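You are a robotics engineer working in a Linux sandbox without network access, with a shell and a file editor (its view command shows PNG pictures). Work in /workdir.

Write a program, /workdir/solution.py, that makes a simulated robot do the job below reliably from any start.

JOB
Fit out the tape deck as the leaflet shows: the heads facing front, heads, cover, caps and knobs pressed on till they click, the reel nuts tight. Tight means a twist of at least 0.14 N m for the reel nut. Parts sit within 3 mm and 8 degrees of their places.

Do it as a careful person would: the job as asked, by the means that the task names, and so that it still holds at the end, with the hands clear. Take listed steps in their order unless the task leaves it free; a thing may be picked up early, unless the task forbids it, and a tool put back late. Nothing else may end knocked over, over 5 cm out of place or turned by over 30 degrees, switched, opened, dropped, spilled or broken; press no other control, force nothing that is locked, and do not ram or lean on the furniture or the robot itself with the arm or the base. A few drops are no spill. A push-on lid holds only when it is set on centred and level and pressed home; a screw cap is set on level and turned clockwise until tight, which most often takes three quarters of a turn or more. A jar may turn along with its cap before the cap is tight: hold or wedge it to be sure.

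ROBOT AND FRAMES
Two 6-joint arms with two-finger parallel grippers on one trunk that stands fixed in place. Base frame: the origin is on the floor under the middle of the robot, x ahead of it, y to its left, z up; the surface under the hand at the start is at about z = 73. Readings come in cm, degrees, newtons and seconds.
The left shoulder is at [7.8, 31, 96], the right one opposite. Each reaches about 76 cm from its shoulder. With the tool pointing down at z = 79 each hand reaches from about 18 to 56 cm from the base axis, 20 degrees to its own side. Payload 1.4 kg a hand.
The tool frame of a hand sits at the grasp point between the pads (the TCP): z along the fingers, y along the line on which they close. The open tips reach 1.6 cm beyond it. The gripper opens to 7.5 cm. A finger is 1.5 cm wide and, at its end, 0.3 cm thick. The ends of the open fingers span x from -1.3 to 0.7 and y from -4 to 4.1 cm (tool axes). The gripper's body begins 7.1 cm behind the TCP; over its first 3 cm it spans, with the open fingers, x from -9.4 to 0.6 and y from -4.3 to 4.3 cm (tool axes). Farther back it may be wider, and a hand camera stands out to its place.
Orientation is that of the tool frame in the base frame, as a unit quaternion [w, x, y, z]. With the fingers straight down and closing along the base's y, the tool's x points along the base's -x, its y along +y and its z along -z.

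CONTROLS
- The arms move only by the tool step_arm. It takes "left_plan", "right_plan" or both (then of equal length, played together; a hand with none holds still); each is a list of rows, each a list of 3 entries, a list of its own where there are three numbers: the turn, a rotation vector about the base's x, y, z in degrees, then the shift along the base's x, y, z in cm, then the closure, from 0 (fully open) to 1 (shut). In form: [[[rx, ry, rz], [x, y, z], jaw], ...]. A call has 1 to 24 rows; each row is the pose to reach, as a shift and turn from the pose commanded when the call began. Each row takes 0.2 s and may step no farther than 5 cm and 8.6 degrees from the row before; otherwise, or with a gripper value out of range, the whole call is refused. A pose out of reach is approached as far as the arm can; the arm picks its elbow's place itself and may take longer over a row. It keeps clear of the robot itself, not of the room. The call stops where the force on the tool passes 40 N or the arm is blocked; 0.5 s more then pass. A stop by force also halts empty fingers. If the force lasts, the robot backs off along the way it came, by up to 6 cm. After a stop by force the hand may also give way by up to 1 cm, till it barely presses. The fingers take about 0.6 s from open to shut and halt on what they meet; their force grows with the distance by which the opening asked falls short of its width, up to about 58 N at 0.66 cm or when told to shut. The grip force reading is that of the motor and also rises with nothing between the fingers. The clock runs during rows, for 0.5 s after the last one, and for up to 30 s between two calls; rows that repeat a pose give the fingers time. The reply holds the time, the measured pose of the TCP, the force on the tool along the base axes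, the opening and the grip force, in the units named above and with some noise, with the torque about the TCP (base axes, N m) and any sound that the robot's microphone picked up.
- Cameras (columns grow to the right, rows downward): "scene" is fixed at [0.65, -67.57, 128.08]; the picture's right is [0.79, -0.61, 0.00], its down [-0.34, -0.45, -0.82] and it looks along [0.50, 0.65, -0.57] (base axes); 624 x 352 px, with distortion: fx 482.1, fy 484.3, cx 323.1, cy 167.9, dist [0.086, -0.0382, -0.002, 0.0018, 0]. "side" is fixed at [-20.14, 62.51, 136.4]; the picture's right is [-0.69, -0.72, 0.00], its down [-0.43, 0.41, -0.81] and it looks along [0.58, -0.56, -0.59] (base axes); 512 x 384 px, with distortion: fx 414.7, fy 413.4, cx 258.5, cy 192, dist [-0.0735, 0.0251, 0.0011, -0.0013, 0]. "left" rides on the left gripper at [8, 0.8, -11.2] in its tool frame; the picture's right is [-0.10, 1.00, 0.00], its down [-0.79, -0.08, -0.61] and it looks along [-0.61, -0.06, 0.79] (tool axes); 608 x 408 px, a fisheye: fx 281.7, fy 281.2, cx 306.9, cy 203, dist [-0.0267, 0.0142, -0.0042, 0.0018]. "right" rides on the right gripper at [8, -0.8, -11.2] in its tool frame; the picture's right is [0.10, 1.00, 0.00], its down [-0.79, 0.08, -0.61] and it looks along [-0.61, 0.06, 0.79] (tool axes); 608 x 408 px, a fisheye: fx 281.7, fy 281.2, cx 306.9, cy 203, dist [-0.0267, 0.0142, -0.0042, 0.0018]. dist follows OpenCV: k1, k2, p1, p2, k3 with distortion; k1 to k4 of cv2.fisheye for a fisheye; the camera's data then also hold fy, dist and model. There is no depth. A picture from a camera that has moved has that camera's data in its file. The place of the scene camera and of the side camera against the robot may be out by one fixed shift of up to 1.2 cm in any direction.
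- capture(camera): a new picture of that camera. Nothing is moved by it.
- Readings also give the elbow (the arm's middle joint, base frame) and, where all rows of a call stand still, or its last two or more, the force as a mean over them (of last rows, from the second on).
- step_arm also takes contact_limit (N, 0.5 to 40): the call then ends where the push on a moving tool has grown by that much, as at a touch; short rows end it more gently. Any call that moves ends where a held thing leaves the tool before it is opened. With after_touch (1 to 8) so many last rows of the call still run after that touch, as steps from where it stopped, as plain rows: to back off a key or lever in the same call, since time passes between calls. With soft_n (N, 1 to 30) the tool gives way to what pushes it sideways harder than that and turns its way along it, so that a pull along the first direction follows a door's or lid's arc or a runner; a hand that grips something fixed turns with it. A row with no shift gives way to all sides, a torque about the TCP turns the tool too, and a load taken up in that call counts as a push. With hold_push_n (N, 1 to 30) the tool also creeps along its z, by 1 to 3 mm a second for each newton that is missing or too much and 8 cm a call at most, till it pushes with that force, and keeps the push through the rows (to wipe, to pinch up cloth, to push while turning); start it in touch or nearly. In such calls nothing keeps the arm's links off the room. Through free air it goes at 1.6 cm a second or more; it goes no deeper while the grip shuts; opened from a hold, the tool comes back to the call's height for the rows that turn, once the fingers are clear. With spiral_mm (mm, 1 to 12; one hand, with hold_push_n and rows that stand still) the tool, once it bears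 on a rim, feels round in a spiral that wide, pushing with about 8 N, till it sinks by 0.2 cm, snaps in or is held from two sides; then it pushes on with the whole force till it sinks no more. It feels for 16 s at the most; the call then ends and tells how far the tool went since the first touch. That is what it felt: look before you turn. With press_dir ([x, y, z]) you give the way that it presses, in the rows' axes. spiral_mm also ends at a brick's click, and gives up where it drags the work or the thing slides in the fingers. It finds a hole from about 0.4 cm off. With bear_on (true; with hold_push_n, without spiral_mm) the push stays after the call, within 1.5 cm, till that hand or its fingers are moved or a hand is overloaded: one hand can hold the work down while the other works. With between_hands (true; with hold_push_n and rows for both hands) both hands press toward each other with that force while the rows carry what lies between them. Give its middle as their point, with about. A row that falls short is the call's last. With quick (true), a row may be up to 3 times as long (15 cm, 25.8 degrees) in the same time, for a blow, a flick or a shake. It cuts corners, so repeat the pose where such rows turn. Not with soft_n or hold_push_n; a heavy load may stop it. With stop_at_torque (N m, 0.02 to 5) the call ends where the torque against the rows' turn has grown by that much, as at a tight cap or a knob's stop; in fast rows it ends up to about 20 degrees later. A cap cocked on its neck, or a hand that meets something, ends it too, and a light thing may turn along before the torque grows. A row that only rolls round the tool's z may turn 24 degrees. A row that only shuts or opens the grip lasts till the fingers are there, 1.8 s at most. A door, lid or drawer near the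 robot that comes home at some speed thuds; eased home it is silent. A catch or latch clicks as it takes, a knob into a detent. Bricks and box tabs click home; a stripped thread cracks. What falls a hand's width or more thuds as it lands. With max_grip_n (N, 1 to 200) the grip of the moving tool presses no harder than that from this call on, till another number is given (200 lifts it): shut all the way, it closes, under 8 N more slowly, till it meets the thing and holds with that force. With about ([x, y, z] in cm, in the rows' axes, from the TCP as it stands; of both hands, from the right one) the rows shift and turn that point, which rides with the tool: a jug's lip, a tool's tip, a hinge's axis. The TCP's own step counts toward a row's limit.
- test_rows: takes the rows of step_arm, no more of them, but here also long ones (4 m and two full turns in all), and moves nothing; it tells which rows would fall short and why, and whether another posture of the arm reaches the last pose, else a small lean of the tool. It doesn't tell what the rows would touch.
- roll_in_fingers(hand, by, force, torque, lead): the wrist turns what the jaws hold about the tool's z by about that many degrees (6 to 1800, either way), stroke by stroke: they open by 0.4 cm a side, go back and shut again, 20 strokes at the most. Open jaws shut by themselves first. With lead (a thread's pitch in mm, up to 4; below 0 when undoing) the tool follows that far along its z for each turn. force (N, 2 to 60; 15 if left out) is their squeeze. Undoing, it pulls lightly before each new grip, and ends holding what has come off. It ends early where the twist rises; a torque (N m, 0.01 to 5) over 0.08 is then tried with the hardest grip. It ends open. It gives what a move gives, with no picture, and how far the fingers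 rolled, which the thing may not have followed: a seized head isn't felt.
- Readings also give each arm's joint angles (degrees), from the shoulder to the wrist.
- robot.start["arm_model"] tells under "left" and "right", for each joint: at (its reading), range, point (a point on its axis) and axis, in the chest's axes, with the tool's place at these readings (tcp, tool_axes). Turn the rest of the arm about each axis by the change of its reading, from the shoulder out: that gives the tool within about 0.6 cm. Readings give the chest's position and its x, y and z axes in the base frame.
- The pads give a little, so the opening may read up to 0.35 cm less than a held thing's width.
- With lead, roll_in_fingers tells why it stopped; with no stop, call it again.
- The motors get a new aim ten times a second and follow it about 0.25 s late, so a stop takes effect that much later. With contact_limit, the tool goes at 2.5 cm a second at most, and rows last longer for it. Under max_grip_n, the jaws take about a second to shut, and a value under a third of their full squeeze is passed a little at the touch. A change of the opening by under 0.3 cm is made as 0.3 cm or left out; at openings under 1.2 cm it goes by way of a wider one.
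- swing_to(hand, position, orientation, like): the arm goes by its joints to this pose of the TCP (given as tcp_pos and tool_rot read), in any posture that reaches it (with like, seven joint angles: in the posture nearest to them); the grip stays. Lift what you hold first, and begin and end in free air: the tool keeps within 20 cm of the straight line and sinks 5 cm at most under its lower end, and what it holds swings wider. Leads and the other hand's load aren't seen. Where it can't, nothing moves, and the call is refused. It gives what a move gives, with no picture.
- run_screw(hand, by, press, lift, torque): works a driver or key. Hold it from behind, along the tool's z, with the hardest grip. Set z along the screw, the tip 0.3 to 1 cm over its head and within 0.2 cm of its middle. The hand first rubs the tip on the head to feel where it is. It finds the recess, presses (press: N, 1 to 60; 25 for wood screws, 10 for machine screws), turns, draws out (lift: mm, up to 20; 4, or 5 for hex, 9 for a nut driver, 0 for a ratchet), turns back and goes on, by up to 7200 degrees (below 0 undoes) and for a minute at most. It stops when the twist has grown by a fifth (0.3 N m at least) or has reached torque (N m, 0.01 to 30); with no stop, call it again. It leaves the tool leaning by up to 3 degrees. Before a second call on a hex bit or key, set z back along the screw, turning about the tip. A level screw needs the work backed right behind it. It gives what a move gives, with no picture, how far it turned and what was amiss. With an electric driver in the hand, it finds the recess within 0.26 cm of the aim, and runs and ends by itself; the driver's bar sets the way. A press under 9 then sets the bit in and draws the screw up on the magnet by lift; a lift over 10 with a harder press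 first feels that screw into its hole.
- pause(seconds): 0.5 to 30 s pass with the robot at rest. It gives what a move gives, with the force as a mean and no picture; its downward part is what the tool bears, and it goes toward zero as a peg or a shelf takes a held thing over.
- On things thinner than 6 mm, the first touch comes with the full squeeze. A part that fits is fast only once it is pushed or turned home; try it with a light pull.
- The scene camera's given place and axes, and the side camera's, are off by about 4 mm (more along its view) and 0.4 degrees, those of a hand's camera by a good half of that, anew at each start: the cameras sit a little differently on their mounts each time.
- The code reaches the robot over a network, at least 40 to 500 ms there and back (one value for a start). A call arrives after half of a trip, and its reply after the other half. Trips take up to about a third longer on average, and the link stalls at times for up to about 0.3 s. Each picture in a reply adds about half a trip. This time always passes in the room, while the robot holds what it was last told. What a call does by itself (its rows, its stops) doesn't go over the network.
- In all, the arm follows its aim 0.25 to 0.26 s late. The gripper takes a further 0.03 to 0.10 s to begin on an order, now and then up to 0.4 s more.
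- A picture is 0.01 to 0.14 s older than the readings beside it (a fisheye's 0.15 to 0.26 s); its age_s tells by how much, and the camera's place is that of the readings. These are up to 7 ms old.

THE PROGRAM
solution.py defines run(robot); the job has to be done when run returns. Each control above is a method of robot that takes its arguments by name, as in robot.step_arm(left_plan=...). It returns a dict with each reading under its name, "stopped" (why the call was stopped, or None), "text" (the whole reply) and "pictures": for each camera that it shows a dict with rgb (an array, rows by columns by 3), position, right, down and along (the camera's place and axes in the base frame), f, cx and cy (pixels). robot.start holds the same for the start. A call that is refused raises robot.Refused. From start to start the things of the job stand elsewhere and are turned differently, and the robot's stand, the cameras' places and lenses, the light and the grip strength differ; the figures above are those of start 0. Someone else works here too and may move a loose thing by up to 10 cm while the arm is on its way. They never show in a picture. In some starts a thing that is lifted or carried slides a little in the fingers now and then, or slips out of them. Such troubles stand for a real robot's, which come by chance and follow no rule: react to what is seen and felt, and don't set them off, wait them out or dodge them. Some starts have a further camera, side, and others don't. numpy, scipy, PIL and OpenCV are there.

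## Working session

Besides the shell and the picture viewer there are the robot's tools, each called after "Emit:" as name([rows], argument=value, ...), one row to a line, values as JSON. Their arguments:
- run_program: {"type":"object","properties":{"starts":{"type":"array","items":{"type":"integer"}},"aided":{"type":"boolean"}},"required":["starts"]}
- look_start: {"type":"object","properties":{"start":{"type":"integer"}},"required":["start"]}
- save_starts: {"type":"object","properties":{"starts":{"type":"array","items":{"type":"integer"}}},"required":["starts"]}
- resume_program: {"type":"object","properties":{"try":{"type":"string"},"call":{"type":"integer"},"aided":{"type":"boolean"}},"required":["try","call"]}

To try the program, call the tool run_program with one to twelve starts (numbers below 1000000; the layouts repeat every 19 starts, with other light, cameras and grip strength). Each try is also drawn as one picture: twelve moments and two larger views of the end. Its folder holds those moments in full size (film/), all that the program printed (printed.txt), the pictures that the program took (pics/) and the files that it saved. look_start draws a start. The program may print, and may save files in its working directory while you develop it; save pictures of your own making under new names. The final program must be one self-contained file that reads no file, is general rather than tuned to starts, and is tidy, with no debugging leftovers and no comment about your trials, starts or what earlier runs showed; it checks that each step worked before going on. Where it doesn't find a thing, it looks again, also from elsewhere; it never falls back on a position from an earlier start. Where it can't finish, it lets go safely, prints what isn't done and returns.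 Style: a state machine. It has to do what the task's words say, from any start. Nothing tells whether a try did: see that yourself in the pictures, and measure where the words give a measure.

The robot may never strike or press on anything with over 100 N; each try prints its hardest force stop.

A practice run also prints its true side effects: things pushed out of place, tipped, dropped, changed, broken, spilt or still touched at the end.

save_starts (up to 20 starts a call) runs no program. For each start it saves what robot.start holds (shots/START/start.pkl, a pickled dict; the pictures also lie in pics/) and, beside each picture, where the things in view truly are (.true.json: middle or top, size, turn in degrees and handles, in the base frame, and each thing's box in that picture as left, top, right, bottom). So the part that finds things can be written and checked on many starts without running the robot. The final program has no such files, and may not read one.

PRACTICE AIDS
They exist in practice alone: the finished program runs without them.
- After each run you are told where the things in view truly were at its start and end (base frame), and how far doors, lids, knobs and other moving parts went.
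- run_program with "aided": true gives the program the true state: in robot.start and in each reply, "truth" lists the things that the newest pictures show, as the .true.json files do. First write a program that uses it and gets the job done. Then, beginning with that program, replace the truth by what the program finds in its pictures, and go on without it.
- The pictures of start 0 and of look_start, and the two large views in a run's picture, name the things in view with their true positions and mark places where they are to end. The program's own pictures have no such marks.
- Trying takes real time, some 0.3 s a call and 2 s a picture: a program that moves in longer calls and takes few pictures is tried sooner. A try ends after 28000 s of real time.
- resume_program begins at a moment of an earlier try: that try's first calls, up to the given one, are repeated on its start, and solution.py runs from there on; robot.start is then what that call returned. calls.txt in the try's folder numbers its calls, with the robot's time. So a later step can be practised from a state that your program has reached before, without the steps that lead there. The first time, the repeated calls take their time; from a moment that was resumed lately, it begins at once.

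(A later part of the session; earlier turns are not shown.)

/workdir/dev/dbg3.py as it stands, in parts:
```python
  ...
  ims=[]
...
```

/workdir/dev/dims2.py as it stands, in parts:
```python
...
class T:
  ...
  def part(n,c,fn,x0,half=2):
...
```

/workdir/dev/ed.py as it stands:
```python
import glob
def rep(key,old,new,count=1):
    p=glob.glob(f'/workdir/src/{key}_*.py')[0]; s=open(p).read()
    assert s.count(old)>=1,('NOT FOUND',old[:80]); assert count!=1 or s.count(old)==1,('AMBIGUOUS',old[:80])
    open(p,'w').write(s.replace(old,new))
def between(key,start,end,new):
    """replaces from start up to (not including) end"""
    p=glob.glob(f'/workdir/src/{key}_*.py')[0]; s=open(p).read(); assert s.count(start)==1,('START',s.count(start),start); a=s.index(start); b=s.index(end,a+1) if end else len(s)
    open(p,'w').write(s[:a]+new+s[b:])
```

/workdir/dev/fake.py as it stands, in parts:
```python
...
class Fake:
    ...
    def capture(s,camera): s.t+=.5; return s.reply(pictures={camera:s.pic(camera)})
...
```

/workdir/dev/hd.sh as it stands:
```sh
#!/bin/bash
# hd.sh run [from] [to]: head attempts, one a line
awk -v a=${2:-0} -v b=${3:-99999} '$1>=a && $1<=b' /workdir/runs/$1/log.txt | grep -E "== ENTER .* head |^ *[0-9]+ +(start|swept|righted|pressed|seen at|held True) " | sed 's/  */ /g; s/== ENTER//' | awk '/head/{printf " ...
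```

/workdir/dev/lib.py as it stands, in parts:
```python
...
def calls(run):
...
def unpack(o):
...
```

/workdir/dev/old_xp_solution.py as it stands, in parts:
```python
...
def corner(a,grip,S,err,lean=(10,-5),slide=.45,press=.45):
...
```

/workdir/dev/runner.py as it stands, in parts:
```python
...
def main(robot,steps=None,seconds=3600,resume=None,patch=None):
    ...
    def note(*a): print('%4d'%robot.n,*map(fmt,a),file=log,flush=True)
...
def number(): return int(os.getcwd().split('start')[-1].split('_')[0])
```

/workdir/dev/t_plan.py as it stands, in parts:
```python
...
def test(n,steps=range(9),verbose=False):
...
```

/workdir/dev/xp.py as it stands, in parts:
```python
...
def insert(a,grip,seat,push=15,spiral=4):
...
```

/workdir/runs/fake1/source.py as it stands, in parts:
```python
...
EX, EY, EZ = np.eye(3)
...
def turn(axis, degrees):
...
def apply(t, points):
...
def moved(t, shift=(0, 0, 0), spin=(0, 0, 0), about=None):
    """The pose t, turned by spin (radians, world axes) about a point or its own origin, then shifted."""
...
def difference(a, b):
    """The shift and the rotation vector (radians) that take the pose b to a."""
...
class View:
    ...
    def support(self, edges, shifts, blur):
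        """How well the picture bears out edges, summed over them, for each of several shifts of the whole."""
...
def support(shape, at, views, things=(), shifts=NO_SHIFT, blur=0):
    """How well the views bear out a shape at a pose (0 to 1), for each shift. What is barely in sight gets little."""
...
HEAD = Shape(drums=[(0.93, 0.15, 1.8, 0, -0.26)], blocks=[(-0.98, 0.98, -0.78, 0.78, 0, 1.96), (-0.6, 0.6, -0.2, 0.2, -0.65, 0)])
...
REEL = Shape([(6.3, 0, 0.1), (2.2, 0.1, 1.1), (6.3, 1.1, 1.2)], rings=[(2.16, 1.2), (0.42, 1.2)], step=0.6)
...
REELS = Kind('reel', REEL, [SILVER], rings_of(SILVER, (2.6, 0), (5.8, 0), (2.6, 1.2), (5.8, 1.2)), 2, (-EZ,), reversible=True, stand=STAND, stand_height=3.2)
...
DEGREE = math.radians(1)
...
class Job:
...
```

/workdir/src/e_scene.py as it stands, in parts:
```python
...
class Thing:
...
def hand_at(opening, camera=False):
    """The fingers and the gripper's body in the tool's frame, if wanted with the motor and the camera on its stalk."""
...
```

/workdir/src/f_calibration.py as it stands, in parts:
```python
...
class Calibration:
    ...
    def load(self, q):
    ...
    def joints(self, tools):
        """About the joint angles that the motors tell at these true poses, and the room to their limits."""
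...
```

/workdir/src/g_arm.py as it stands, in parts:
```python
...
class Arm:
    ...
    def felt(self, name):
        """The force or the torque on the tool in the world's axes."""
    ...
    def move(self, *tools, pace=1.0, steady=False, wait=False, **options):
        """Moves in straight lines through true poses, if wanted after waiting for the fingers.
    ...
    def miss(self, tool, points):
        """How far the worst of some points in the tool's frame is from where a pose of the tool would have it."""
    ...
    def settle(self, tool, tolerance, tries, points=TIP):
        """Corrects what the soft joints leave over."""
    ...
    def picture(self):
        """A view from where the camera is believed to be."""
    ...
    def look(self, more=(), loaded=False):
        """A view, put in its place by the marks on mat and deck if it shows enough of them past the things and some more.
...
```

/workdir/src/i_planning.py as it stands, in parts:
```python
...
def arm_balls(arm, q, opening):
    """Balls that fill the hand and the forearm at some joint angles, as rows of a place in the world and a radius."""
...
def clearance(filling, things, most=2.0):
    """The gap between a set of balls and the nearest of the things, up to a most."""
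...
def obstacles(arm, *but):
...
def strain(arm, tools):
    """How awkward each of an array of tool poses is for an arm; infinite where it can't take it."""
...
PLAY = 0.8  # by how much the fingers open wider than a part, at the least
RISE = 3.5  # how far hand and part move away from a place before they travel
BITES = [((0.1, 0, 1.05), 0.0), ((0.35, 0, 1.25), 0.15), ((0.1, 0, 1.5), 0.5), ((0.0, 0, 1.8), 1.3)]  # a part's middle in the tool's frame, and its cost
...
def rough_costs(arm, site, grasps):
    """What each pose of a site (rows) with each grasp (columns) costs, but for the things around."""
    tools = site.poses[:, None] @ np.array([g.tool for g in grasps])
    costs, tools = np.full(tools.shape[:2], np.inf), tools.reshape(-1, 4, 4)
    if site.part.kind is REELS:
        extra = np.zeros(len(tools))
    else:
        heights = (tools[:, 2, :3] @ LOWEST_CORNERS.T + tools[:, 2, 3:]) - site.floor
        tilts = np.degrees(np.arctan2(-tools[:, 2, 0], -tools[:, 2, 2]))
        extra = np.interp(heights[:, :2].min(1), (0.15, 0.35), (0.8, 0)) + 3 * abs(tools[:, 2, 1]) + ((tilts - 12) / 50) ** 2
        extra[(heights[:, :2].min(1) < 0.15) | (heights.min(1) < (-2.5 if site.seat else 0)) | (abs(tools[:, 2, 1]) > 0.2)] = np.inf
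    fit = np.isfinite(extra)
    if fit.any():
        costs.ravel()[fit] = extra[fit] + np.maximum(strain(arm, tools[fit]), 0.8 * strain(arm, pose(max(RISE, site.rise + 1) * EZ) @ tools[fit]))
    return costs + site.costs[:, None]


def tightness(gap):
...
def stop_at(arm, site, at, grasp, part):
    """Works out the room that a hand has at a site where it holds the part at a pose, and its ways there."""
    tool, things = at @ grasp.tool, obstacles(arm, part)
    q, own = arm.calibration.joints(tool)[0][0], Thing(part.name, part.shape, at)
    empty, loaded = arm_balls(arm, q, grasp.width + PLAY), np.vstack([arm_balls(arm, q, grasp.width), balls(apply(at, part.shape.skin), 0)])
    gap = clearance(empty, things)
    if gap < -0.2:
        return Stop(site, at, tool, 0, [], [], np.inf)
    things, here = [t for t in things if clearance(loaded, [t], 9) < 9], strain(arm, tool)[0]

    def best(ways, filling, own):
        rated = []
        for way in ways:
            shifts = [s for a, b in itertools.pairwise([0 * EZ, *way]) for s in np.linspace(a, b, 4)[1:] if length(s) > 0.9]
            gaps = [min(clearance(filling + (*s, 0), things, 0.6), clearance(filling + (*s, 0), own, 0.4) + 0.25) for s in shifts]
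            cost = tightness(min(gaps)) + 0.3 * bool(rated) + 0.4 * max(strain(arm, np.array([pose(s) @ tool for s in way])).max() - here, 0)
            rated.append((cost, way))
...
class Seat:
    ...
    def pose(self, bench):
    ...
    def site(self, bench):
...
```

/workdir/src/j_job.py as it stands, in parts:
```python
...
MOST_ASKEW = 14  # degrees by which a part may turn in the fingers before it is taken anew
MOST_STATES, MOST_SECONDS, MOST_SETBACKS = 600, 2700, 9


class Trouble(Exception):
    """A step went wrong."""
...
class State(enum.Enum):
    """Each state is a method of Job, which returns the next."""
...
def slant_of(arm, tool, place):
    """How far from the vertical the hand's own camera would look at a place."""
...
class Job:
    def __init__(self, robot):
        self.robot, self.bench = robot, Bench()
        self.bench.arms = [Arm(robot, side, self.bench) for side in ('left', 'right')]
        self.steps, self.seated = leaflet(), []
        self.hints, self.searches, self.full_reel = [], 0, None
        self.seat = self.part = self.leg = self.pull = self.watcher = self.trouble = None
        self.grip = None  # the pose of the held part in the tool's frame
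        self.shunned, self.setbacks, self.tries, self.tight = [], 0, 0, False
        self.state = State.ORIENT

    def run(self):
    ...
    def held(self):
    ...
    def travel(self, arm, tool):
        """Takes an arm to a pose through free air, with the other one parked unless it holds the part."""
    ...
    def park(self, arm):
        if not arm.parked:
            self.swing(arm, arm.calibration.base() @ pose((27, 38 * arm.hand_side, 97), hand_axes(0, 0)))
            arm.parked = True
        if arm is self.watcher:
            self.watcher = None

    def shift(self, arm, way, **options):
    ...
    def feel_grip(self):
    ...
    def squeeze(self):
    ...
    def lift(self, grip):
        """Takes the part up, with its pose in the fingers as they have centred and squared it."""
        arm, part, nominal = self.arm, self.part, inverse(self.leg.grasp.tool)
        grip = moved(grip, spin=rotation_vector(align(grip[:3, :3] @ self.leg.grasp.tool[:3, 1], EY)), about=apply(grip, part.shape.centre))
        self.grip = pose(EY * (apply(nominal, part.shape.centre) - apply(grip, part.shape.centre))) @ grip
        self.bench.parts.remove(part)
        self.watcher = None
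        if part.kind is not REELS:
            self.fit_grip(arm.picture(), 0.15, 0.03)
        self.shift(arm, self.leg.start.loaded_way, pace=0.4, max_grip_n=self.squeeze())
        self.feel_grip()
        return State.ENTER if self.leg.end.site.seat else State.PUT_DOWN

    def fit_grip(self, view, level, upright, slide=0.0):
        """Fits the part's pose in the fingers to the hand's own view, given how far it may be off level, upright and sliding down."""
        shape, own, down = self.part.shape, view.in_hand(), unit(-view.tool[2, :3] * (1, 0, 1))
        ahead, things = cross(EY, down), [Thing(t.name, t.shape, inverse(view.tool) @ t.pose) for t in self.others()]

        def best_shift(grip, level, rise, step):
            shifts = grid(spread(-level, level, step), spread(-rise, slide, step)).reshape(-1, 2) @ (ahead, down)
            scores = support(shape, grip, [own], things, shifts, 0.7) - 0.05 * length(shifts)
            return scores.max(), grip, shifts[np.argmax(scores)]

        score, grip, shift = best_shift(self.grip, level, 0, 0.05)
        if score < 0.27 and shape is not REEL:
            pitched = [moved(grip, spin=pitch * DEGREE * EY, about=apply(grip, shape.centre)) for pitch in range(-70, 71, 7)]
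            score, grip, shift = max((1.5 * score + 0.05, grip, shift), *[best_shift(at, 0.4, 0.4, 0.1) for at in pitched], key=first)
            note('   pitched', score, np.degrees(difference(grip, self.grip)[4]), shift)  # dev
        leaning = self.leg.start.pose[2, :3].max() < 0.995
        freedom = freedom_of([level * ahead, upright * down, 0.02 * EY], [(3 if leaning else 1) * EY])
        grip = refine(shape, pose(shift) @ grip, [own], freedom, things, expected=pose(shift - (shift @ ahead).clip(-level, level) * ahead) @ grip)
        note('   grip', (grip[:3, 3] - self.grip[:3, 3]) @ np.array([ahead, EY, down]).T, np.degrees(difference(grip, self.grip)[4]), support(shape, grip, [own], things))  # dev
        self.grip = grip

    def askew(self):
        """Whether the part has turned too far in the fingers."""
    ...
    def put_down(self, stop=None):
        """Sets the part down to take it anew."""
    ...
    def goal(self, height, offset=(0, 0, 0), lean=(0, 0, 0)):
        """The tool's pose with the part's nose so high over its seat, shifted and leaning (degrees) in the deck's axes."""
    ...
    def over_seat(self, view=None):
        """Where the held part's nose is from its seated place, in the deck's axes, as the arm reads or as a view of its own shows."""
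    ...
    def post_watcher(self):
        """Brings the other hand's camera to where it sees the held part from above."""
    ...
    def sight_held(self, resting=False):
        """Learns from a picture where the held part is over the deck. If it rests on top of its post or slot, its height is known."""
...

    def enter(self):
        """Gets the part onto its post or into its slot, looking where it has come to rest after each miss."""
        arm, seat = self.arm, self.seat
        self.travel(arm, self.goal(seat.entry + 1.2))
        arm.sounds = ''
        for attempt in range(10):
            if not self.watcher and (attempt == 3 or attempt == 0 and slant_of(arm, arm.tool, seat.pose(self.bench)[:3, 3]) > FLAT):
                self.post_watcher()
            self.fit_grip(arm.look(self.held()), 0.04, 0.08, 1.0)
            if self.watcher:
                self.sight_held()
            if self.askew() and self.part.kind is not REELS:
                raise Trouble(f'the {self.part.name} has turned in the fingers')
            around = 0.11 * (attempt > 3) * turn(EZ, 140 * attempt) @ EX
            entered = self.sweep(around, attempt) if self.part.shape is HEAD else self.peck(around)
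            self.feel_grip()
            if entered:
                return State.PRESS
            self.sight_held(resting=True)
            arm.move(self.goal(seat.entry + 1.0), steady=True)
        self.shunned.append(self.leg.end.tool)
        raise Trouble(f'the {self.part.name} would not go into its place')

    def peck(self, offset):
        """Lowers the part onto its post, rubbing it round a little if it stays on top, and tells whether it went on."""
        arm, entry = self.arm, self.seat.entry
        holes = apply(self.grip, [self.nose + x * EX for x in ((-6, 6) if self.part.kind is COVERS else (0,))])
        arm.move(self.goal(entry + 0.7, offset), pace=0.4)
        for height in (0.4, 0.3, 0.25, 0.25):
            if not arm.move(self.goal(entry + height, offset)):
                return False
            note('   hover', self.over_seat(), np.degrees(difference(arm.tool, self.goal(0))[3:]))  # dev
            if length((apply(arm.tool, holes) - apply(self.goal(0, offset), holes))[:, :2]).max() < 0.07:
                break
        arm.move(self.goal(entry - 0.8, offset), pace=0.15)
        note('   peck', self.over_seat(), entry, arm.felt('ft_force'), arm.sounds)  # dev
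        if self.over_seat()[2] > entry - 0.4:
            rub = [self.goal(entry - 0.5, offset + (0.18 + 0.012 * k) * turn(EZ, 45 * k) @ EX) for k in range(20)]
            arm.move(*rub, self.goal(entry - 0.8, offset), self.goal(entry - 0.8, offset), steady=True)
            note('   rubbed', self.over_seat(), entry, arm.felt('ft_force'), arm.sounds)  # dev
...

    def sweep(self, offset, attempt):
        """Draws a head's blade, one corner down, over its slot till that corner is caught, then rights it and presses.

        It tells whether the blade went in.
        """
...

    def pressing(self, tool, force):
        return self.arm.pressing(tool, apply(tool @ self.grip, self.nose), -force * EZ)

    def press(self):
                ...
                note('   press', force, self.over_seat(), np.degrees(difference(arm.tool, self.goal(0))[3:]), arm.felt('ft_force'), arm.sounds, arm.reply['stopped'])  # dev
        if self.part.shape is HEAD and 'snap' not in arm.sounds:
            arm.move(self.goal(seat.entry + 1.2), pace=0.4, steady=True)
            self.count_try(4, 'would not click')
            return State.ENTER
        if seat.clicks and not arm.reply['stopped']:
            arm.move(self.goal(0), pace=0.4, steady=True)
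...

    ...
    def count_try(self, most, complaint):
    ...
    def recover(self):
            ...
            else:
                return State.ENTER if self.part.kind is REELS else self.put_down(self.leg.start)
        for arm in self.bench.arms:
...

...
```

```bash
cd /workdir; python - <<'E'
import sys; sys.path.insert(0,'dev')
import lib,cv2,numpy as np
I=[]
for run,n in (('018_start189',73),('018_start189',81),('018_start189',82),('018_start192',63),('018_start192',91),('018_start192',92),('018_start182',71),('018_start188',90),('018_start189',185)):
    c=lib.calls(run)
    while c[n][0]!='capture': n-=1
    im=np.asarray(lib.unpack(c[n][2])['pictures'][c[n][1]['camera']]['rgb'])[...,::-1].copy(); cv2.putText(im,f'{run} {n}',(5,25),0,.8,(255,255,255),2); I.append(im)
cv2.imwrite('v/a.png',np.vstack([np.hstack(I[k:k+3]) for k in (0,3,6)]))
E
dev/hd.sh 018_start189 | cut -c1-210; dev/hd.sh 018_start192 | cut -c1-210;  dev/hd.sh 018_start182 | cut -c1-210
```

```text
play head:
 77 [-.28 -.42 .97] S [.24 .17 .69] [2.1 -5.3 2.1] R [-.07 -.14 .36] [.80 3.3 7.1] P [-.07 -.29 .14] [8.9 .02 16.7] V [.85 -.26 1.2] False H [.13 .22 -.56]
play head:
 127 [-.31 -.33 1.1] S [.13 .18 .64] [2.1 -6.6 3.2] R [-.20 -.19 .31] [6.2 .34 11.2] P [-.19 -.27 .13] [9.9 .39 17.6] V [-1.8 -.28 1.2] False H [.24 .12 -.58]
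 138 [-.17 .43 1.1] S [.20 -.28 .78] [-4.4 3.7 -.58] R [-.30 -.35 .31] [3.5 -3.2 9.9] P [-.30 -.45 .02] [4.4 -4.5 13.0] V [.67 -.10 1.6] H [.39 .26 -.61]
 149 [-.18 -.40 .97] S [.39 .48 .73] [1.4 -4.7 2.1] R [-.12 .22 .46] [2.3 4.3 8.8] P [-.11 .17 .25] [7.2 -2.2 16.9] V [-1.4 .15 1.3] False H [-.19 .29 -.65]
play head:
play head:
 255 [-.37 -.22 1.1] S [.27 .07 .64] [2.1 -5.8 1.8] R [-.16 -.30 .19] [5.5 -4.0 8.2] V [-.16 -.30 .19] False H [.01 .21 .46]
 265 [-.33 .42 1.3] S [.15 -.05 .77] [-3.6 4.4 -1.4] R [-.14 -.26 .39] [2.4 -.18 10.0] P [-.29 -.31 .22] [7.0 -3.9 14.6] V [-.29 -.31 .20] False H [-.04 .17 .45]
 275 [-.33 -.21 1.1] S [.16 .22 .56] [1.2 -5.9 1.7] R [-.09 -.15 .27] [5.1 2.8 9.6] P [-.06 -.23 .05] [9.7 -3.6 17.3] V [-.06 -.23 .03] False H [-.05 .16 .62]
 287 [-.29 .43 1.2] S [.53 -.57 .12] [-3.7 3.5 -2.9] R [.12 -.46 -.16] [4.1 -4.0 7.0] V [.09 -.43 .60] H [.00 -.04 .35]
 297 [.50 1.3 2.6] S [.53 1.4 2.6] [4.8 1.7 9.9] R [.35 .83 2.0] [1.4 2.0 9.8] P [.34 .95 2.1] [3.0 1.0 9.5] H [-.12 -.17 -1.4]
 307 [.61 .67 2.5] S [.63 .87 2.5] [4.7 -1.3 7.2] R [.52 .75 1.9] [1.8 1.3 12.2] P [.51 .88 1.9] [2.2 2.4 12.8] H [.04 .03 -1.2]
 317 [-.31 -.29 .89] S [-.02 -.13 1.0] [5.2 -9.5 14.8] R [-.21 -.59 .20] [2.1 1.8 12.1] V [-.21 -.59 .26] False H [-.33 -.18 .39]
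 327 [-.29 .18 1.2] S [-.17 .09 1.6] [-.85 -2.6 16.8] R [-.24 .02 .21] [1.8 -6.0 15.3] P [-.18 -.02 -.00] [1.7 -4.6 24.1] V [-.18 -.02 .05] False H [-.30 -.05 .59]

erase head:
 67 [-.28 -.25 1.1] S [.41 .47 .72] [2.8 -4.1 .55] R [-.07 .24 .49] [1.9 2.4 8.1] P [-.03 .22 .32] [7.2 -2.0 16.1] H [.11 .29 .33]
 77 [-.15 .96 1.8] S [-.18 1.3 1.8] [4.1 -5.3 14.1] R [.02 .55 .21] [3.8 -4.7 31.9] P [-.20 .98 .83] [1.8 -3.3 17.1] H [-.09 -.00 -.18]
 88 [-.01 -.22 1.0] S [.11 .17 1.3] [3.9 -2.6 12.1] R [.15 -.20 .01] [4.7 -2.7 31.0] V [-.17 -.18 .14] False H [.08 .34 .51]
 97 [-.27 .24 1.0] S [.25 -.00 .63] [-3.8 4.1 -1.6] R [-.01 -.06 .30] [2.8 -3.1 7.7] P [-.02 -.13 .12] [9.4 -3.4 16.4] V [-.10 -.00 .59] H [-.14 .06 .53]
 108 [-.41 -.39 1.0] S [.61 .47 .53] [.44 -3.6 1.2] R [.02 .11 .07] [3.4 -1.5 5.5] V [.13 .20 .50] H [.06 .05 .33]
 118 [-.24 .24 1.1] S [.38 -.02 .66] [-3.2 4.3 -2.6] R [.15 -.10 .21] [8.7 -3.8 12.7] P [.13 -.19 .04] [11.6 -2.1 20.2] V [.61 -.03 .41] H [-.31 .17 .68]
 129 [-.38 -.04 1.4] S [.01 .06 1.1] [2.3 -5.3 31.5] R [-.05 -.25 .01] [.35 -4.8 31.5] V [-.62 -.24 .11] False H [.04 .17 .54]
erase head:

play head:
 67 [-.21 -.32 .99] S [.20 .16 .68] [.95 -6.0 1.0] R [-.13 -.20 .33] [6.8 3.0 9.2] P [-.13 -.30 .14] [9.0 1.9 16.0] V [-1.4 -.30 1.1] False H [-.12 .13 -.48]
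play head:
 100 [-.32 -.31 1.1] S [.09 .13 .65] [1.9 -6.5 1.4] R [-.16 -.22 .38] [3.8 3.3 9.2] P [-.15 -.34 .11] [11.6 -4.6 18.2] V [.47 -.31 .83] False H [.07 .23 -.18]
play head:
 131 [-.28 -.28 1.1] S [.23 .19 .60] [2.3 -7.2 3.6] R [-.12 -.17 .31] [4.7 .94 9.5] P [-.08 -.23 .10] [10.1 -3.5 17.5] V [-.70 -.22 .97] False H [.02 .21 -.32]
play head:
 173 [-.32 -.36 1.0] S [.23 .15 .71] [.36 -4.1 1.6] R [-.12 -.16 .28] [2.6 -2.2 6.6] P [-.08 -.18 .04] [4.1 -1.5 13.3] V [-.79 -.18 1.0] False H [-.11 .01 -.38]
play head:
 203 [-.29 -.25 1.0] S [.23 .04 .66] [1.9 -7.2 2.7] R [-.16 -.30 .35] [3.1 1.8 8.2] P [-.14 -.39 .01] [6.6 -3.0 13.8] V [-1.6 -.38 1.0] False H [.26 .32 -.35]
 215 [-.15 .33 1.0] S [-.01 .09 .84] [-2.9 3.7 .83] R [-.46 -.09 .53] [4.7 -6.0 10.7] P [-.64 -.16 .34] [5.3 -1.1 15.6] H [.16 .34 .31]
 223 [-.19 -.29 1.1] S [.22 .33 .62] [.76 -4.0 1.7] R [-.26 -.10 .24] [5.0 -2.8 7.3] P [-.27 -.15 -.02] [4.1 -1.9 12.3] V [-.20 .03 .43]
erase head:
 247 [-.29 .32 1.0] S [.21 -.10 .63] [-.12 3.4 1.3] R [.02 .00 .34] [1.1 2.4 7.8] P [-.03 -.04 .10] [1.1 .39 12.8] V [.02 .02 .26]
record head:
 267 [-.28 .19 1.0] S [.00 .28 .66] [.28 5.2 6.3] R [.01 .15 .46] [-2.2 -3.9 10.9] P [-.02 .11 .38] [1.6 1.9 19.7] H [-.01 .01 -.01]
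 275 [.26 .33 1.1] S [.14 .26 .66] [3.4 3.6 3.0] R [.14 -.11 .30] [-3.0 -4.6 9.2] P [.08 -.12 .04] [-1.4 -2.4 12.9] V [.03 .04 .26]
```

View /workdir/v/a.png

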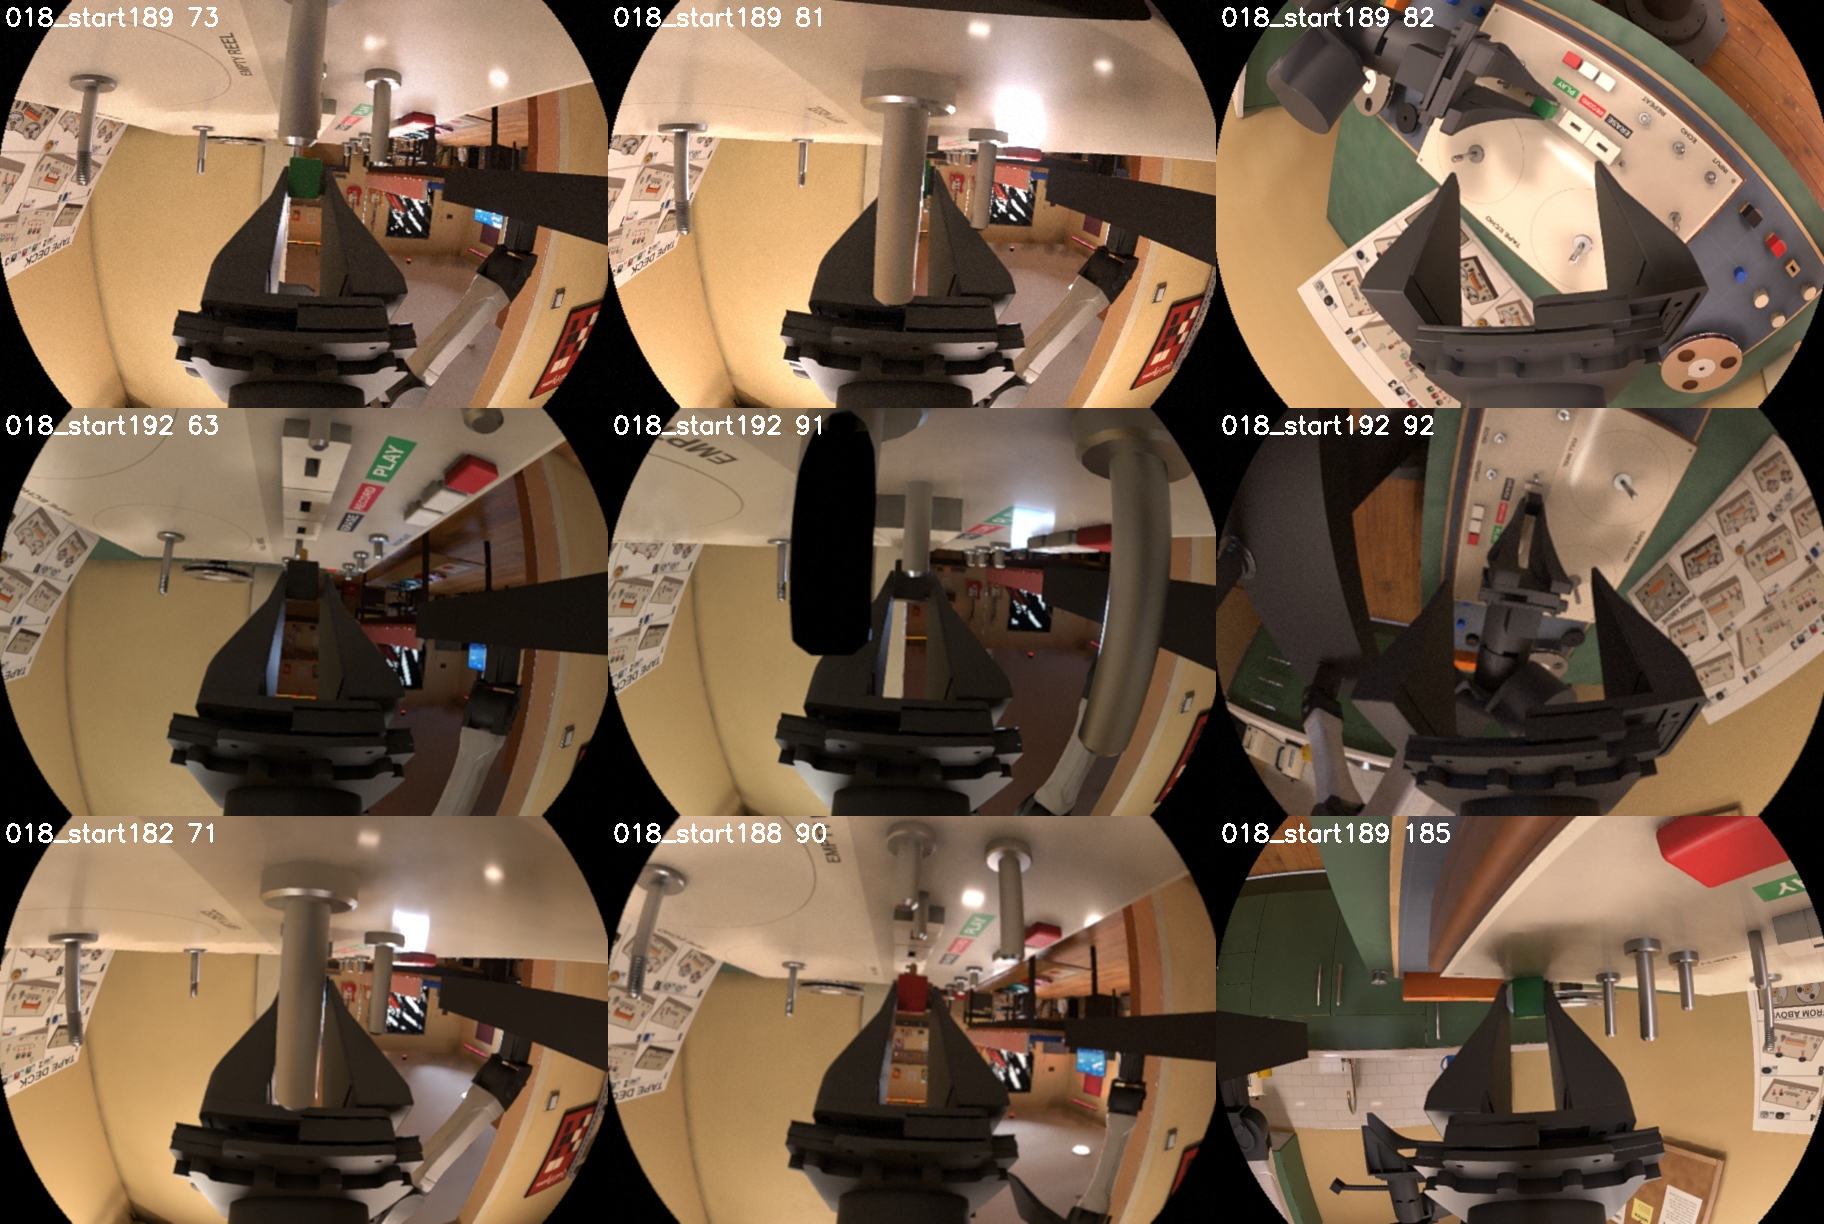

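```bash
cd /workdir; cp -r src /tmp/src_018; python - <<'E'
import sys; sys.path.insert(0,'dev')
from ed import *
rep('i','''        extra[(heights[:, :2].min(1) < 0.15) | (heights.min(1) < (-2.5 if site.seat else 0)) | (abs(tools[:, 2, 1]) > 0.2)] = np.inf
''','''        extra += np.interp(tilts, (40, 60), (0, 3)) * (site.seat is not None and site.part.shape is HEAD)
        overhang = 2.5 if site.seat else 4.5 * (site.floor > PLATE_Z - 0.3)
        extra[(heights[:, :2].min(1) < 0.15) | (heights.min(1) < -overhang) | (abs(tools[:, 2, 1]) > 0.2)] = np.inf
''')
rep('i','''    gap = clearance(empty, things)
    if gap < -0.2:''','''    gap = clearance(empty, things)
    if site.seat and part.shape is HEAD:
        gap = min(gap, clearance(empty[2 * len(FINGER_BALLS):], things) - SWEEP_ROOM)
    if gap < -0.2:''')
rep('i','''RISE = 3.5 ''','''SWEEP_ROOM = 0.5  # what the hand's body needs beside it to draw a head over its slot
RISE = 3.5 ''')
E
cd dev; cat > t_heads.py <<'E'
from t_plan import *
for n in sys.argv[1:]: test(int(n),[0],False)
E
(python t_heads.py 0 2 7 9 11 12 > /tmp/a.txt &  python t_heads.py 13 14 16 17 18 > /tmp/b.txt; wait); cat /tmp/a.txt /tmp/b.txt
```

```text
0 4s 
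  record head [-25. -10.] T90: 13.1 4.2s l w2.61 h145 t10 c1.3 > h150 t10 c0.1 [-14.  10.] | l w1.97 h60 t70 c0.0 > h-0 t-20 c0.3 
2 9s 
  erase head [39.  6.] T177: inf 8.6s 
7 3s 
  record head [-28. -14.] T91: 13.7 2.6s l w1.97 h123 t49 c0.3 > h-0 t50 c0.3 [ 13. -10.] | r w1.97 h-0 t-50 c0.2 > h-180 t40 c0.0  
  play head [-34. -11.] T0: 5.7 0.0s l w1.96 h90 t40 c0.1 > h90 t40 c0.5 
9 2s 
  erase head [-25. -11.] T90: 16.8 2.3s l w1.97 h6 t40 c0.5 > h120 t40 c0.1 [-14.   1.] | l w2.61 h30 t40 c0.0 > h90 t40 c0.0 [-13.   2.] | l w1.97 h180 t-50 c0.2 > h-0 t40 c0.0  
  play head [-34. -11.] T0: 5.7 0.0s l w1.96 h89 t40 c0.1 > h90 t40 c0.4 
11 3s 
  play head [-34.  -8.] T90: 10.6 2.7s l w2.61 h77 t10 c0.2 > h0 t10 c0.3 [14. -9.] | l w1.97 h90 t70 c0.0 > h-0 t-20 c0.3 
12 5s 
  play head [-35. -12.] T90: 13.2 4.4s l w2.61 h-179 t-10 c0.5 > h-60 t-10 c0.0 [12. -8.] | r w1.97 h30 t-50 c0.5 > h86 t40 c0.0 
13 3s 
  record head [-26. -11.] T90: 11.1 2.7s l w2.61 h137 t-10 c0.7 > h-30 t-10 c0.0 [-14.  10.] | l w1.97 h60 t70 c0.0 > h-0 t-20 c0.3 
14 3s 
  record head [-29. -12.] T90: 11.2 2.4s l w2.61 h72 t10 c0.4 > h120 t10 c0.4 [-14.  10.] | l w1.97 h30 t70 c0.0 > h-0 t-20 c0.3 
16 4s 
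  erase head [-24.  -9.] T90: 14.2 4.1s l w2.61 h-12 t30 c0.7 > h0 t30 c0.4 [-14.   3.] | r w1.97 h90 t60 c0.4 > h-0 t-30 c0.3 
17 10s 
  erase head [32.  5.] T90: inf 7.8s  
  record head [-25. -11.] T90: 18.1 2.3s l w2.61 h55 t50 c0.0 > h-150 t-40 c0.1 [-25. -13.] | l w2.61 h30 t40 c0.0 > h120 t40 c0.1 [-13.   2.] | l w1.97 h30 t60 c0.0 > h180 t-30 c0.4  
  play head [-34. -10.] T0: 6.5 0.1s l w1.97 h178 t40 c0.3 > h-0 t40 c0.4 
18 3s 
  play head [-32.  -9.] T92: 10.5 2.9s l w1.97 h165 t22 c0.9 > h60 t20 c0.0 [-14.  10.] | l w1.97 h60 t70 c0.0 > h-0 t-20 c0.3 
```

```bash
cd /workdir; python - <<'E'
import sys; sys.path.insert(0,'dev')
from ed import *
rep('j','''        if part.kind is not REELS:
            self.fit_grip(arm.picture(), 0.15, 0.03)
        self.shift(arm, self.leg.start.loaded_way, pace=0.4, max_grip_n=self.squeeze())
        self.feel_grip()
''','''        from_below = slant_of(arm, arm.tool, part.centre) > 85
        if part.kind is not REELS and not from_below:
            self.fit_grip(arm.picture(), 0.15, 0.03)
        self.shift(arm, self.leg.start.loaded_way, pace=0.4, max_grip_n=self.squeeze())
        self.feel_grip()
        if part.kind is not REELS and from_below:
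            self.fit_grip(arm.picture(), 0.1, 0.3, 0.8)
''')
rep('j','''        score, grip, shift = best_shift(self.grip, level, 0, 0.05)
        if score < 0.27 and shape is not REEL:
            pitched = [moved(grip, spin=pitch * DEGREE * EY, about=apply(grip, shape.centre)) for pitch in range(-70, 71, 7)]
            score, grip, shift = max((1.5 * score + 0.05, grip, shift), *[best_shift(at, 0.4, 0.4, 0.1) for at in pitched], key=first)
''','''        score, grip, shift = best_shift(self.grip, level, upright * (upright > 0.1), 0.05)
        if score < 0.27 and shape is not REEL:
            pitched = [moved(grip, spin=pitch * DEGREE * EY, about=apply(grip, shape.centre)) for pitch in range(-70, 71, 7)]
            score, grip, shift = max((max(1.5 * score + 0.05, 0.3), grip, shift), *[best_shift(at, 0.4, 0.4, 0.1) for at in pitched], key=first)
''')
rep('j','''support(shape, grip, [own], things))  # dev
        self.grip = grip
''','''support(shape, grip, [own], things))  # dev
        if support(shape, grip, [own], things)[0] > 0.12:
            self.grip = grip
''')
between('j','    def enter(self):','    def peck(self, offset):','''    def enter(self):
        """Gets the part onto its post or into its slot, looking at it anew after each miss."""
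        arm, seat = self.arm, self.seat
        slant = slant_of(arm, self.goal(seat.entry), seat.pose(self.bench)[:3, 3])
        self.travel(arm, self.goal(seat.entry + (3.0 if slant > FLAT + 8 else 1.2)))
        arm.sounds = ''
        while self.attempts < MOST_ATTEMPTS:
            self.attempts += 1
            if not self.watcher and (self.attempts == 4 or self.attempts == 1 and slant > FLAT):
                self.post_watcher()
            self.fit_grip(arm.look(self.held()), 0.04, 0.08, 1.0)
            if slant > FLAT + 8:
                arm.move(self.goal(seat.entry + 1.2))
            if self.watcher:
                self.sight_held()
            if self.askew() and self.part.kind is not REELS:
                raise Trouble(f'the {self.part.name} has turned in the fingers')
            around = 0.11 * (self.attempts > 4) * turn(EZ, 140 * self.attempts) @ EX
            entered = self.sweep(around) if self.part.shape is HEAD else self.peck(around)
            self.feel_grip()
            if entered:
                return State.PRESS
            if self.part.shape is not HEAD:
                self.sight_held(resting=True)
            arm.move(self.goal(seat.entry + 1.0), steady=True)
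            if slant > FLAT + 8:
                arm.move(self.goal(seat.entry + 3.0), steady=True)
        self.shunned.append(self.leg.end.tool)
        raise Trouble(f'the {self.part.name} would not go into its place')

''')
between('j','    def sweep(self, offset, attempt):','    def pressing(self, tool, force):','''    def dip(self):
        """The corner of a head's blade that the hand can best hold lowest, as a way in the deck's axes, and the lean for that."""
        arm, things, rated = self.arm, obstacles(self.arm), []
        for x, y, share in itertools.product((-1, 1), (-1, 1), (1.0, 0.75, 0.5)):
            lean = share * np.array([-y, x, 0]) * LEAN
            tools = np.array([self.goal(self.seat.entry, (x * far, y * far, 0), lean) for far in (-0.35, 0.35)])
            gap = min(clearance(arm_balls(arm, q, arm.opening), things) for q in arm.calibration.joints(tools)[0])
            cost = min(strain(arm, tools).max(), 9) + min(tightness(gap), 9 - 9 * gap) + 4 * (1 - share) + self.dipped.count((x, y))
            rated.append((cost, (x, y), lean))
        note('   dip', *min(rated, key=first))  # dev
        _, way, lean = min(rated, key=first)
        self.dipped.append(way)
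        return np.array([*way, 0]), lean

    def sweep(self, offset):
        """Draws a corner of a head's blade across its slot and along it, and rights the head if the slot has caught that corner."""
        arm, entry = self.arm, self.seat.entry
        way, lean = self.dip()
        start = self.goal(entry + 0.4, offset + way * SWEEP[0], lean)
        arm.move(start, pace=0.5)
        arm.settle(start, 0.12, 2, apply(self.grip, self.nose))
        note('   start', self.over_seat())  # dev
        arm.move(*[self.pressing(self.goal(entry, offset + way * place, lean), SWEEP_FORCE) for place in SWEEP], pace=0.07)
        note('   swept', self.over_seat(), arm.felt('ft_force'))  # dev
        if max(way * self.over_seat()) > RUN_AWAY:
            return False
        righted = self.pressing(self.goal(entry, offset + 0.55 * way * SWEEP[-1]), SWEEP_FORCE)
        arm.move(righted, self.pressing(self.goal(entry - 0.3, offset), 9), pace=0.2, steady=True)
        note('   righted', self.over_seat(), np.degrees(difference(arm.tool, self.goal(0))[3:]), arm.felt('ft_force'), arm.sounds)  # dev
        return True

''')
rep('j','''            arm.move(self.goal(seat.entry + 1.2), pace=0.4, steady=True)
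            self.count_try(4, 'would not click')
            return State.ENTER
''','''            arm.move(self.goal(seat.entry + 1.2), pace=0.4, steady=True)
            return State.ENTER
''')
rep('j','''        self.watcher = None
        from_below''','''        self.watcher, self.attempts, self.dipped = None, 0, []
        from_below''')
rep('j','''        self.shunned, self.setbacks, self.tries, self.tight = [], 0, 0, False
        self.state''','''        self.shunned, self.setbacks, self.tries, self.tight = [], 0, 0, False
        self.attempts, self.dipped = 0, []  # with the part that is held
        self.state''')
rep('j','''MOST_STATES, MOST_SECONDS, MOST_SETBACKS = 600, 2700, 9
''','''LEAN, SWEEP_FORCE, RUN_AWAY = (13, 6.5, 0), 7, 9
SWEEP = np.array([(-0.45, -0.35, 0), (-0.45, 0.8, 0), (0.8, 0.7, 0)])
MOST_STATES, MOST_SECONDS, MOST_SETBACKS, MOST_ATTEMPTS = 600, 2700, 9, 10
''')
rep('j','''                return State.ENTER if self.part.kind is REELS else self.put_down(self.leg.start)''','''                self.attempts = 0
                return State.ENTER if self.part.kind is REELS else self.put_down(self.leg.start)''')
E
cat dev/runner.py; grep -n "truth" dev/*.py | grep -v "^dev/\(f\|g\|ba\|dims\)[0-9]" | head
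```

```text
"""dev runner: loads src/* as module sol, logs notes, checkpoints the job at each state"""
import sys,os,types,pickle,time,traceback,io,glob,shutil
sys.path.insert(0,'/workdir/dev')
import lib
def module(note=None):
    m=types.ModuleType('sol'); sys.modules['sol']=m
    if note: m.note=note
    lib.load(m.__dict__); m.np.set_printoptions(suppress=True,precision=2,linewidth=250,legacy='1.25')
    return m
def constants(m):
    c={k:v for k,v in vars(m).items() if isinstance(v,(m.Kind,m.Body,m.Thing))}
    c.update({f'HEADS{k}':h for k,h in enumerate(m.HEADS)}); return c
def dumps(m,job,extra):
    ids={id(v):k for k,v in constants(m).items()}; ids[id(job.robot)]='robot'
    f=io.BytesIO(); p=pickle.Pickler(f); p.persistent_id=lambda o:ids.get(id(o)); p.dump((job,extra)); return f.getvalue()
def loads(m,data,robot):
    c=constants(m); c['robot']=robot
    u=pickle.Unpickler(io.BytesIO(data)); u.persistent_load=c.__getitem__; return u.load()
def checkpoints(run):
    out=[]
    with open(f'/workdir/runs/{run}/states.pkl','rb') as f:
        while True:
            try: out.append(pickle.load(f))
            except (EOFError,pickle.UnpicklingError): return out
def fmt(a):
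    import numpy as np
    if isinstance(a,(float,np.floating)): return '%.2f'%a
    if isinstance(a,(list,tuple)): return '('+' '.join(map(fmt,a))+')'
    if isinstance(a,np.ndarray) and a.ndim==1: return '['+' '.join(('%.2f'%x).replace('0.','.',1) if abs(x)<1 and a.dtype.kind=='f' else '%.1f'%x if a.dtype.kind=='f' else str(x) for x in a)+']'
    return str(a)
def main(robot,steps=None,seconds=3600,resume=None,patch=None):
    lib.watchdog(seconds); robot=lib.Recorder(robot); log=open('log.txt','w'); T0=time.time(); C0=time.process_time()
    def note(*a): print('%4d'%robot.n,*map(fmt,a),file=log,flush=True)
    m=module(note); states=open('states.pkl','wb')
    open('source.py','w').write(''.join(open(f).read() for f in sorted(glob.glob('/workdir/src/[a-z]_*.py'))))
    if patch: patch(m)
    if resume:
        n,name,data=[c for c in checkpoints(resume[0]) if c[0]==resume[1]][resume[2] if len(resume)>2 else -1]
        job,_=loads(m,data,robot); job.state=m.State[name]; robot.n=n
    else:
        job=m.Job(robot)
        if steps is not None: job.steps=steps(job.steps)
    for s in m.State:
        def wrap(f,s=s):
            def g(self,*a):
                if not a: pickle.dump((robot.n,s.name,dumps(m,self,None)),states); states.flush()
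                return f(self,*a)
            return g
        setattr(m.Job,s.value,wrap(getattr(m.Job,s.value)))
    try: job.run()
    except Exception: traceback.print_exc(file=sys.stdout); traceback.print_exc(file=log)
    print('real %.0f cpu %.0f calls %d'%(time.time()-T0,time.process_time()-C0,robot.n))
def number(): return int(os.getcwd().split('start')[-1].split('_')[0])
dev/blind.py:1:"""the whole job's motion logic on the fake robot, with the truth in place of pictures: blind.py seed layouts..."""
dev/col.py:2:def truth(n,deck):
dev/col.py:14:        st,S,views=cached(n); deck=Thing('deck',DECK,S['deck']); T=truth(n,S['deck'])
dev/l2.py:5:    T=truth(n,S[n]['deck'])
dev/t_plan.py:9:    for t in truth(n,S['deck']):
dev/t_plan.py:13:                g=min([p for p in bench.parts if p.kind is GUIDE_ROLLERS and all(length(p.centre-u['world'])>1 for u in truth(n,S['deck']))],key=lambda p:0)
dev/xp.py:8:def truth(start):
```

```bash
cd /workdir; python - <<'E'
import sys; sys.path.insert(0,'dev')
from ed import *
between('j','    def enter(self):','    def peck(self, offset):','''    def enter(self):
        """Looks at the part over its place and makes an attempt to get it onto its post or into its slot."""
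        arm, seat = self.arm, self.seat
        slant = slant_of(arm, self.goal(seat.entry), seat.pose(self.bench)[:3, 3])
        among_posts = slant > FLAT + 8
        hover = self.goal(seat.entry + (3.0 if among_posts else 1.1))
        if self.attempts:
            arm.move(self.goal(seat.entry + 1.0), hover, pace=0.5, steady=True)
        else:
            self.travel(arm, hover)
        self.attempts, arm.sounds = self.attempts + 1, ''
        if self.attempts > MOST_ATTEMPTS:
            self.shunned.append(self.leg.end.tool)
            raise Trouble(f'the {self.part.name} would not go into its place')
        self.fit_grip(arm.look(self.held()), 0.04, 0.08, 1.0)
        if self.askew() and self.part.kind is not REELS:
            raise Trouble(f'the {self.part.name} has turned in the fingers')
        if self.attempts == (1 if slant > FLAT else 4):
            self.post_watcher()
        if among_posts:
            arm.move(self.goal(seat.entry + 1.1))
        if self.watcher:
            self.sight_held()
        around = 0.11 * (self.attempts > 4) * turn(EZ, 140 * self.attempts) @ EX
        entered = self.sweep(around) if self.part.shape is HEAD else self.peck(around)
        self.feel_grip()
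        if not entered and self.part.shape is not HEAD:
            self.sight_held(resting=True)
        return State.PRESS if entered else State.ENTER

''')
rep('j','''        if self.part.shape is HEAD and 'snap' not in arm.sounds:
            arm.move(self.goal(seat.entry + 1.2), pace=0.4, steady=True)
            return State.ENTER
''','''        if self.part.shape is HEAD and 'snap' not in arm.sounds:
            return State.ENTER
''')
E
cat > solution.py <<'E'
import sys; sys.path.insert(0,'/workdir/dev')
import runner, numpy as np
V=[((7,3.5,0),7,.8),((13,6.5,0),7,.8),((13,6.5,0),4.5,.6),((13,6.5,0),10,1.0)]
def patch(m):
    m.MOST_ATTEMPTS=100
    sweep=m.Job.sweep
    def sw(self,offset):
        k=(self.attempts+runner.number())%4; m.LEAN,m.SWEEP_FORCE,o=V[k]
        m.SWEEP=np.array([(-0.45,-0.35,0),(-0.45,o,0),(o,o-.1,0)])
        if self.attempts%8==1: self.dipped=[]
        m.note('   variant',k)
        sweep(self,0*offset)
        arm=self.arm
        hand=[m.Thing('hand',m.hand_at(arm.opening,True),arm.tool)]*bool(self.watcher)
        pic=self.robot.capture(camera=(self.watcher or arm).side)
        t=[t for t in pic.get('truth',[]) if 'play' in t['name']]
        m.note('   truth',t and {k:v for k,v in t[0].items() if k!='box'})
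        if self.attempts>=20 or 'snap' in arm.sounds and self.__dict__.setdefault('snaps',[]).append(1) is None and len(self.snaps)>2: raise SystemError('done')
        return False
    m.Job.sweep=sw
    pw=m.Job.post_watcher
    def post(self):
        if self.attempts==1: pw(self)
    m.Job.post_watcher=post
def run(robot):
    L=runner.number()%19; k={2:0,13:1}.get(L,2)
    runner.main(robot,lambda s:[[s[0][k]]],2400,patch=patch)
E
cd dev; sed -i 's/^from/from/' blind.py; head -50 blind.py; python -c "
import pickle,json
print(json.load(open('/workdir/shots/0/pics/000_scene.true.json')) if 0 else '')"; ls ../shots/0 ../shots/0/pics | head -20
```

```text
"""the whole job's motion logic on the fake robot, with the truth in place of pictures: blind.py seed layouts..."""
from fake import *
import runner,types,copy,traceback
def go(n,seed,steps=None,hook=None):
    os.makedirs(f'/workdir/runs/blind{n}',exist_ok=True); os.chdir(f'/workdir/runs/blind{n}'); log=open('log.txt','w'); notes=[]
    def note(*a):
        s=' '.join(map(runner.fmt,a))
        if 'TOUCH' in s and job.state.name in ('PRESS',): return
        notes.append(s); print(s,file=log,flush=True)
    G=Job.run.__globals__; G['note']=note
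    Fake.pic=lambda s,side:s.st['pictures'][side]
    f=Fake(n,note); rng=np.random.default_rng(seed*100+n)
    for a in f.b.arms: a.calibration.errors[:6]=rng.normal(0,1,6)*np.radians([1,1,1,1.5,1.2,3])*(seed>0)
    job=Job(f); b=job.bench; b.deck=copy.copy(f.b.deck); twin={}
    for a,t in zip(b.arms,f.b.arms): a.calibration=copy.deepcopy(t.calibration)
    def ident(self,views):
        if not twin:
            for p in f.b.parts: q=copy.copy(p); twin[q]=p; b.parts.append(q)
            job.full_reel=min(job.loose(REELS),key=lambda p:p.centre[0])
        for q,p in twin.items():
            if q not in b.parts: q.pose=p.pose; b.parts.append(q)
        b.unseen=[]
    Job.identify=lambda s,v:v and ident(s,v); Job.confirm=lambda s,v:True; Job.fit_grip=lambda s,*a:None; Job.sight_held=lambda s,resting=False:None
    Arm.picture=lambda s:types.SimpleNamespace(tool=s.tool,placed=True,eye=apply(s.tool,s.calibration.mount[:3,3])); Arm.look=lambda s,*a,**k:s.picture()
    def h(s,most):
        place=s.seat.pose(b)[:3,3]
        if not STEEP<slant_of(s.arm,s.arm.tool,place+s.part.shape.high[2]*EZ)<FLAT: s.view_of(place,18+s.part.shape.radius,(),40)
        pass; s.part.pose=twin[s.part].pose; return s.part.pose[2,3]-s.seat.pose(b)[2,3]
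    Job.height_over_seat=h
    for a in b.arms: a.move(a.calibration.base()@pose((27,38*a.hand_side,97),hand_axes(0,0))); a.parked=True
    job.state=State.FIND; t0=time.time()
    if steps:
        ident(job,1); keep=steps(job.steps)
        for st in job.steps[:job.steps.index(keep[0])]:
            for x in st:
                q=min(job.loose(x.kind),key=lambda p:length(p.centre-x.pose(b)[:3,3])); q.pose=twin[q].pose=x.pose(b); job.seated.append(q)
        job.steps=keep
    if hook: hook(job,G)
    print(n,end=' ',flush=True)
    try: job.run()
    except Exception: traceback.print_exc(file=sys.stdout)
    print('   robot %.0f real %.0f'%(f.t,time.time()-t0),*['\n   '+s[:170] for s in notes if 'TROUBLE' in s or 'TOUCH' in s and 'reel nut' not in s or 'watcher False' in s or 'out of reach' in s or s.startswith('plan') and (float(s.split('(')[0].split()[-1])>6.5)][:14],flush=True)
if __name__=='__main__':
    for n in sys.argv[3:]: go(int(n),int(sys.argv[2]),eval('lambda s:'+sys.argv[1]) if sys.argv[1]!='s' else None)

../shots/0:
pics
start.pkl

../shots/0/pics:
000_left.json
000_left.png
000_left.true.json
000_right.json
000_right.png
000_right.true.json
000_scene.json
000_scene.png
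000_scene.true.json
000_side.json
000_side.png
000_side.true.json
```

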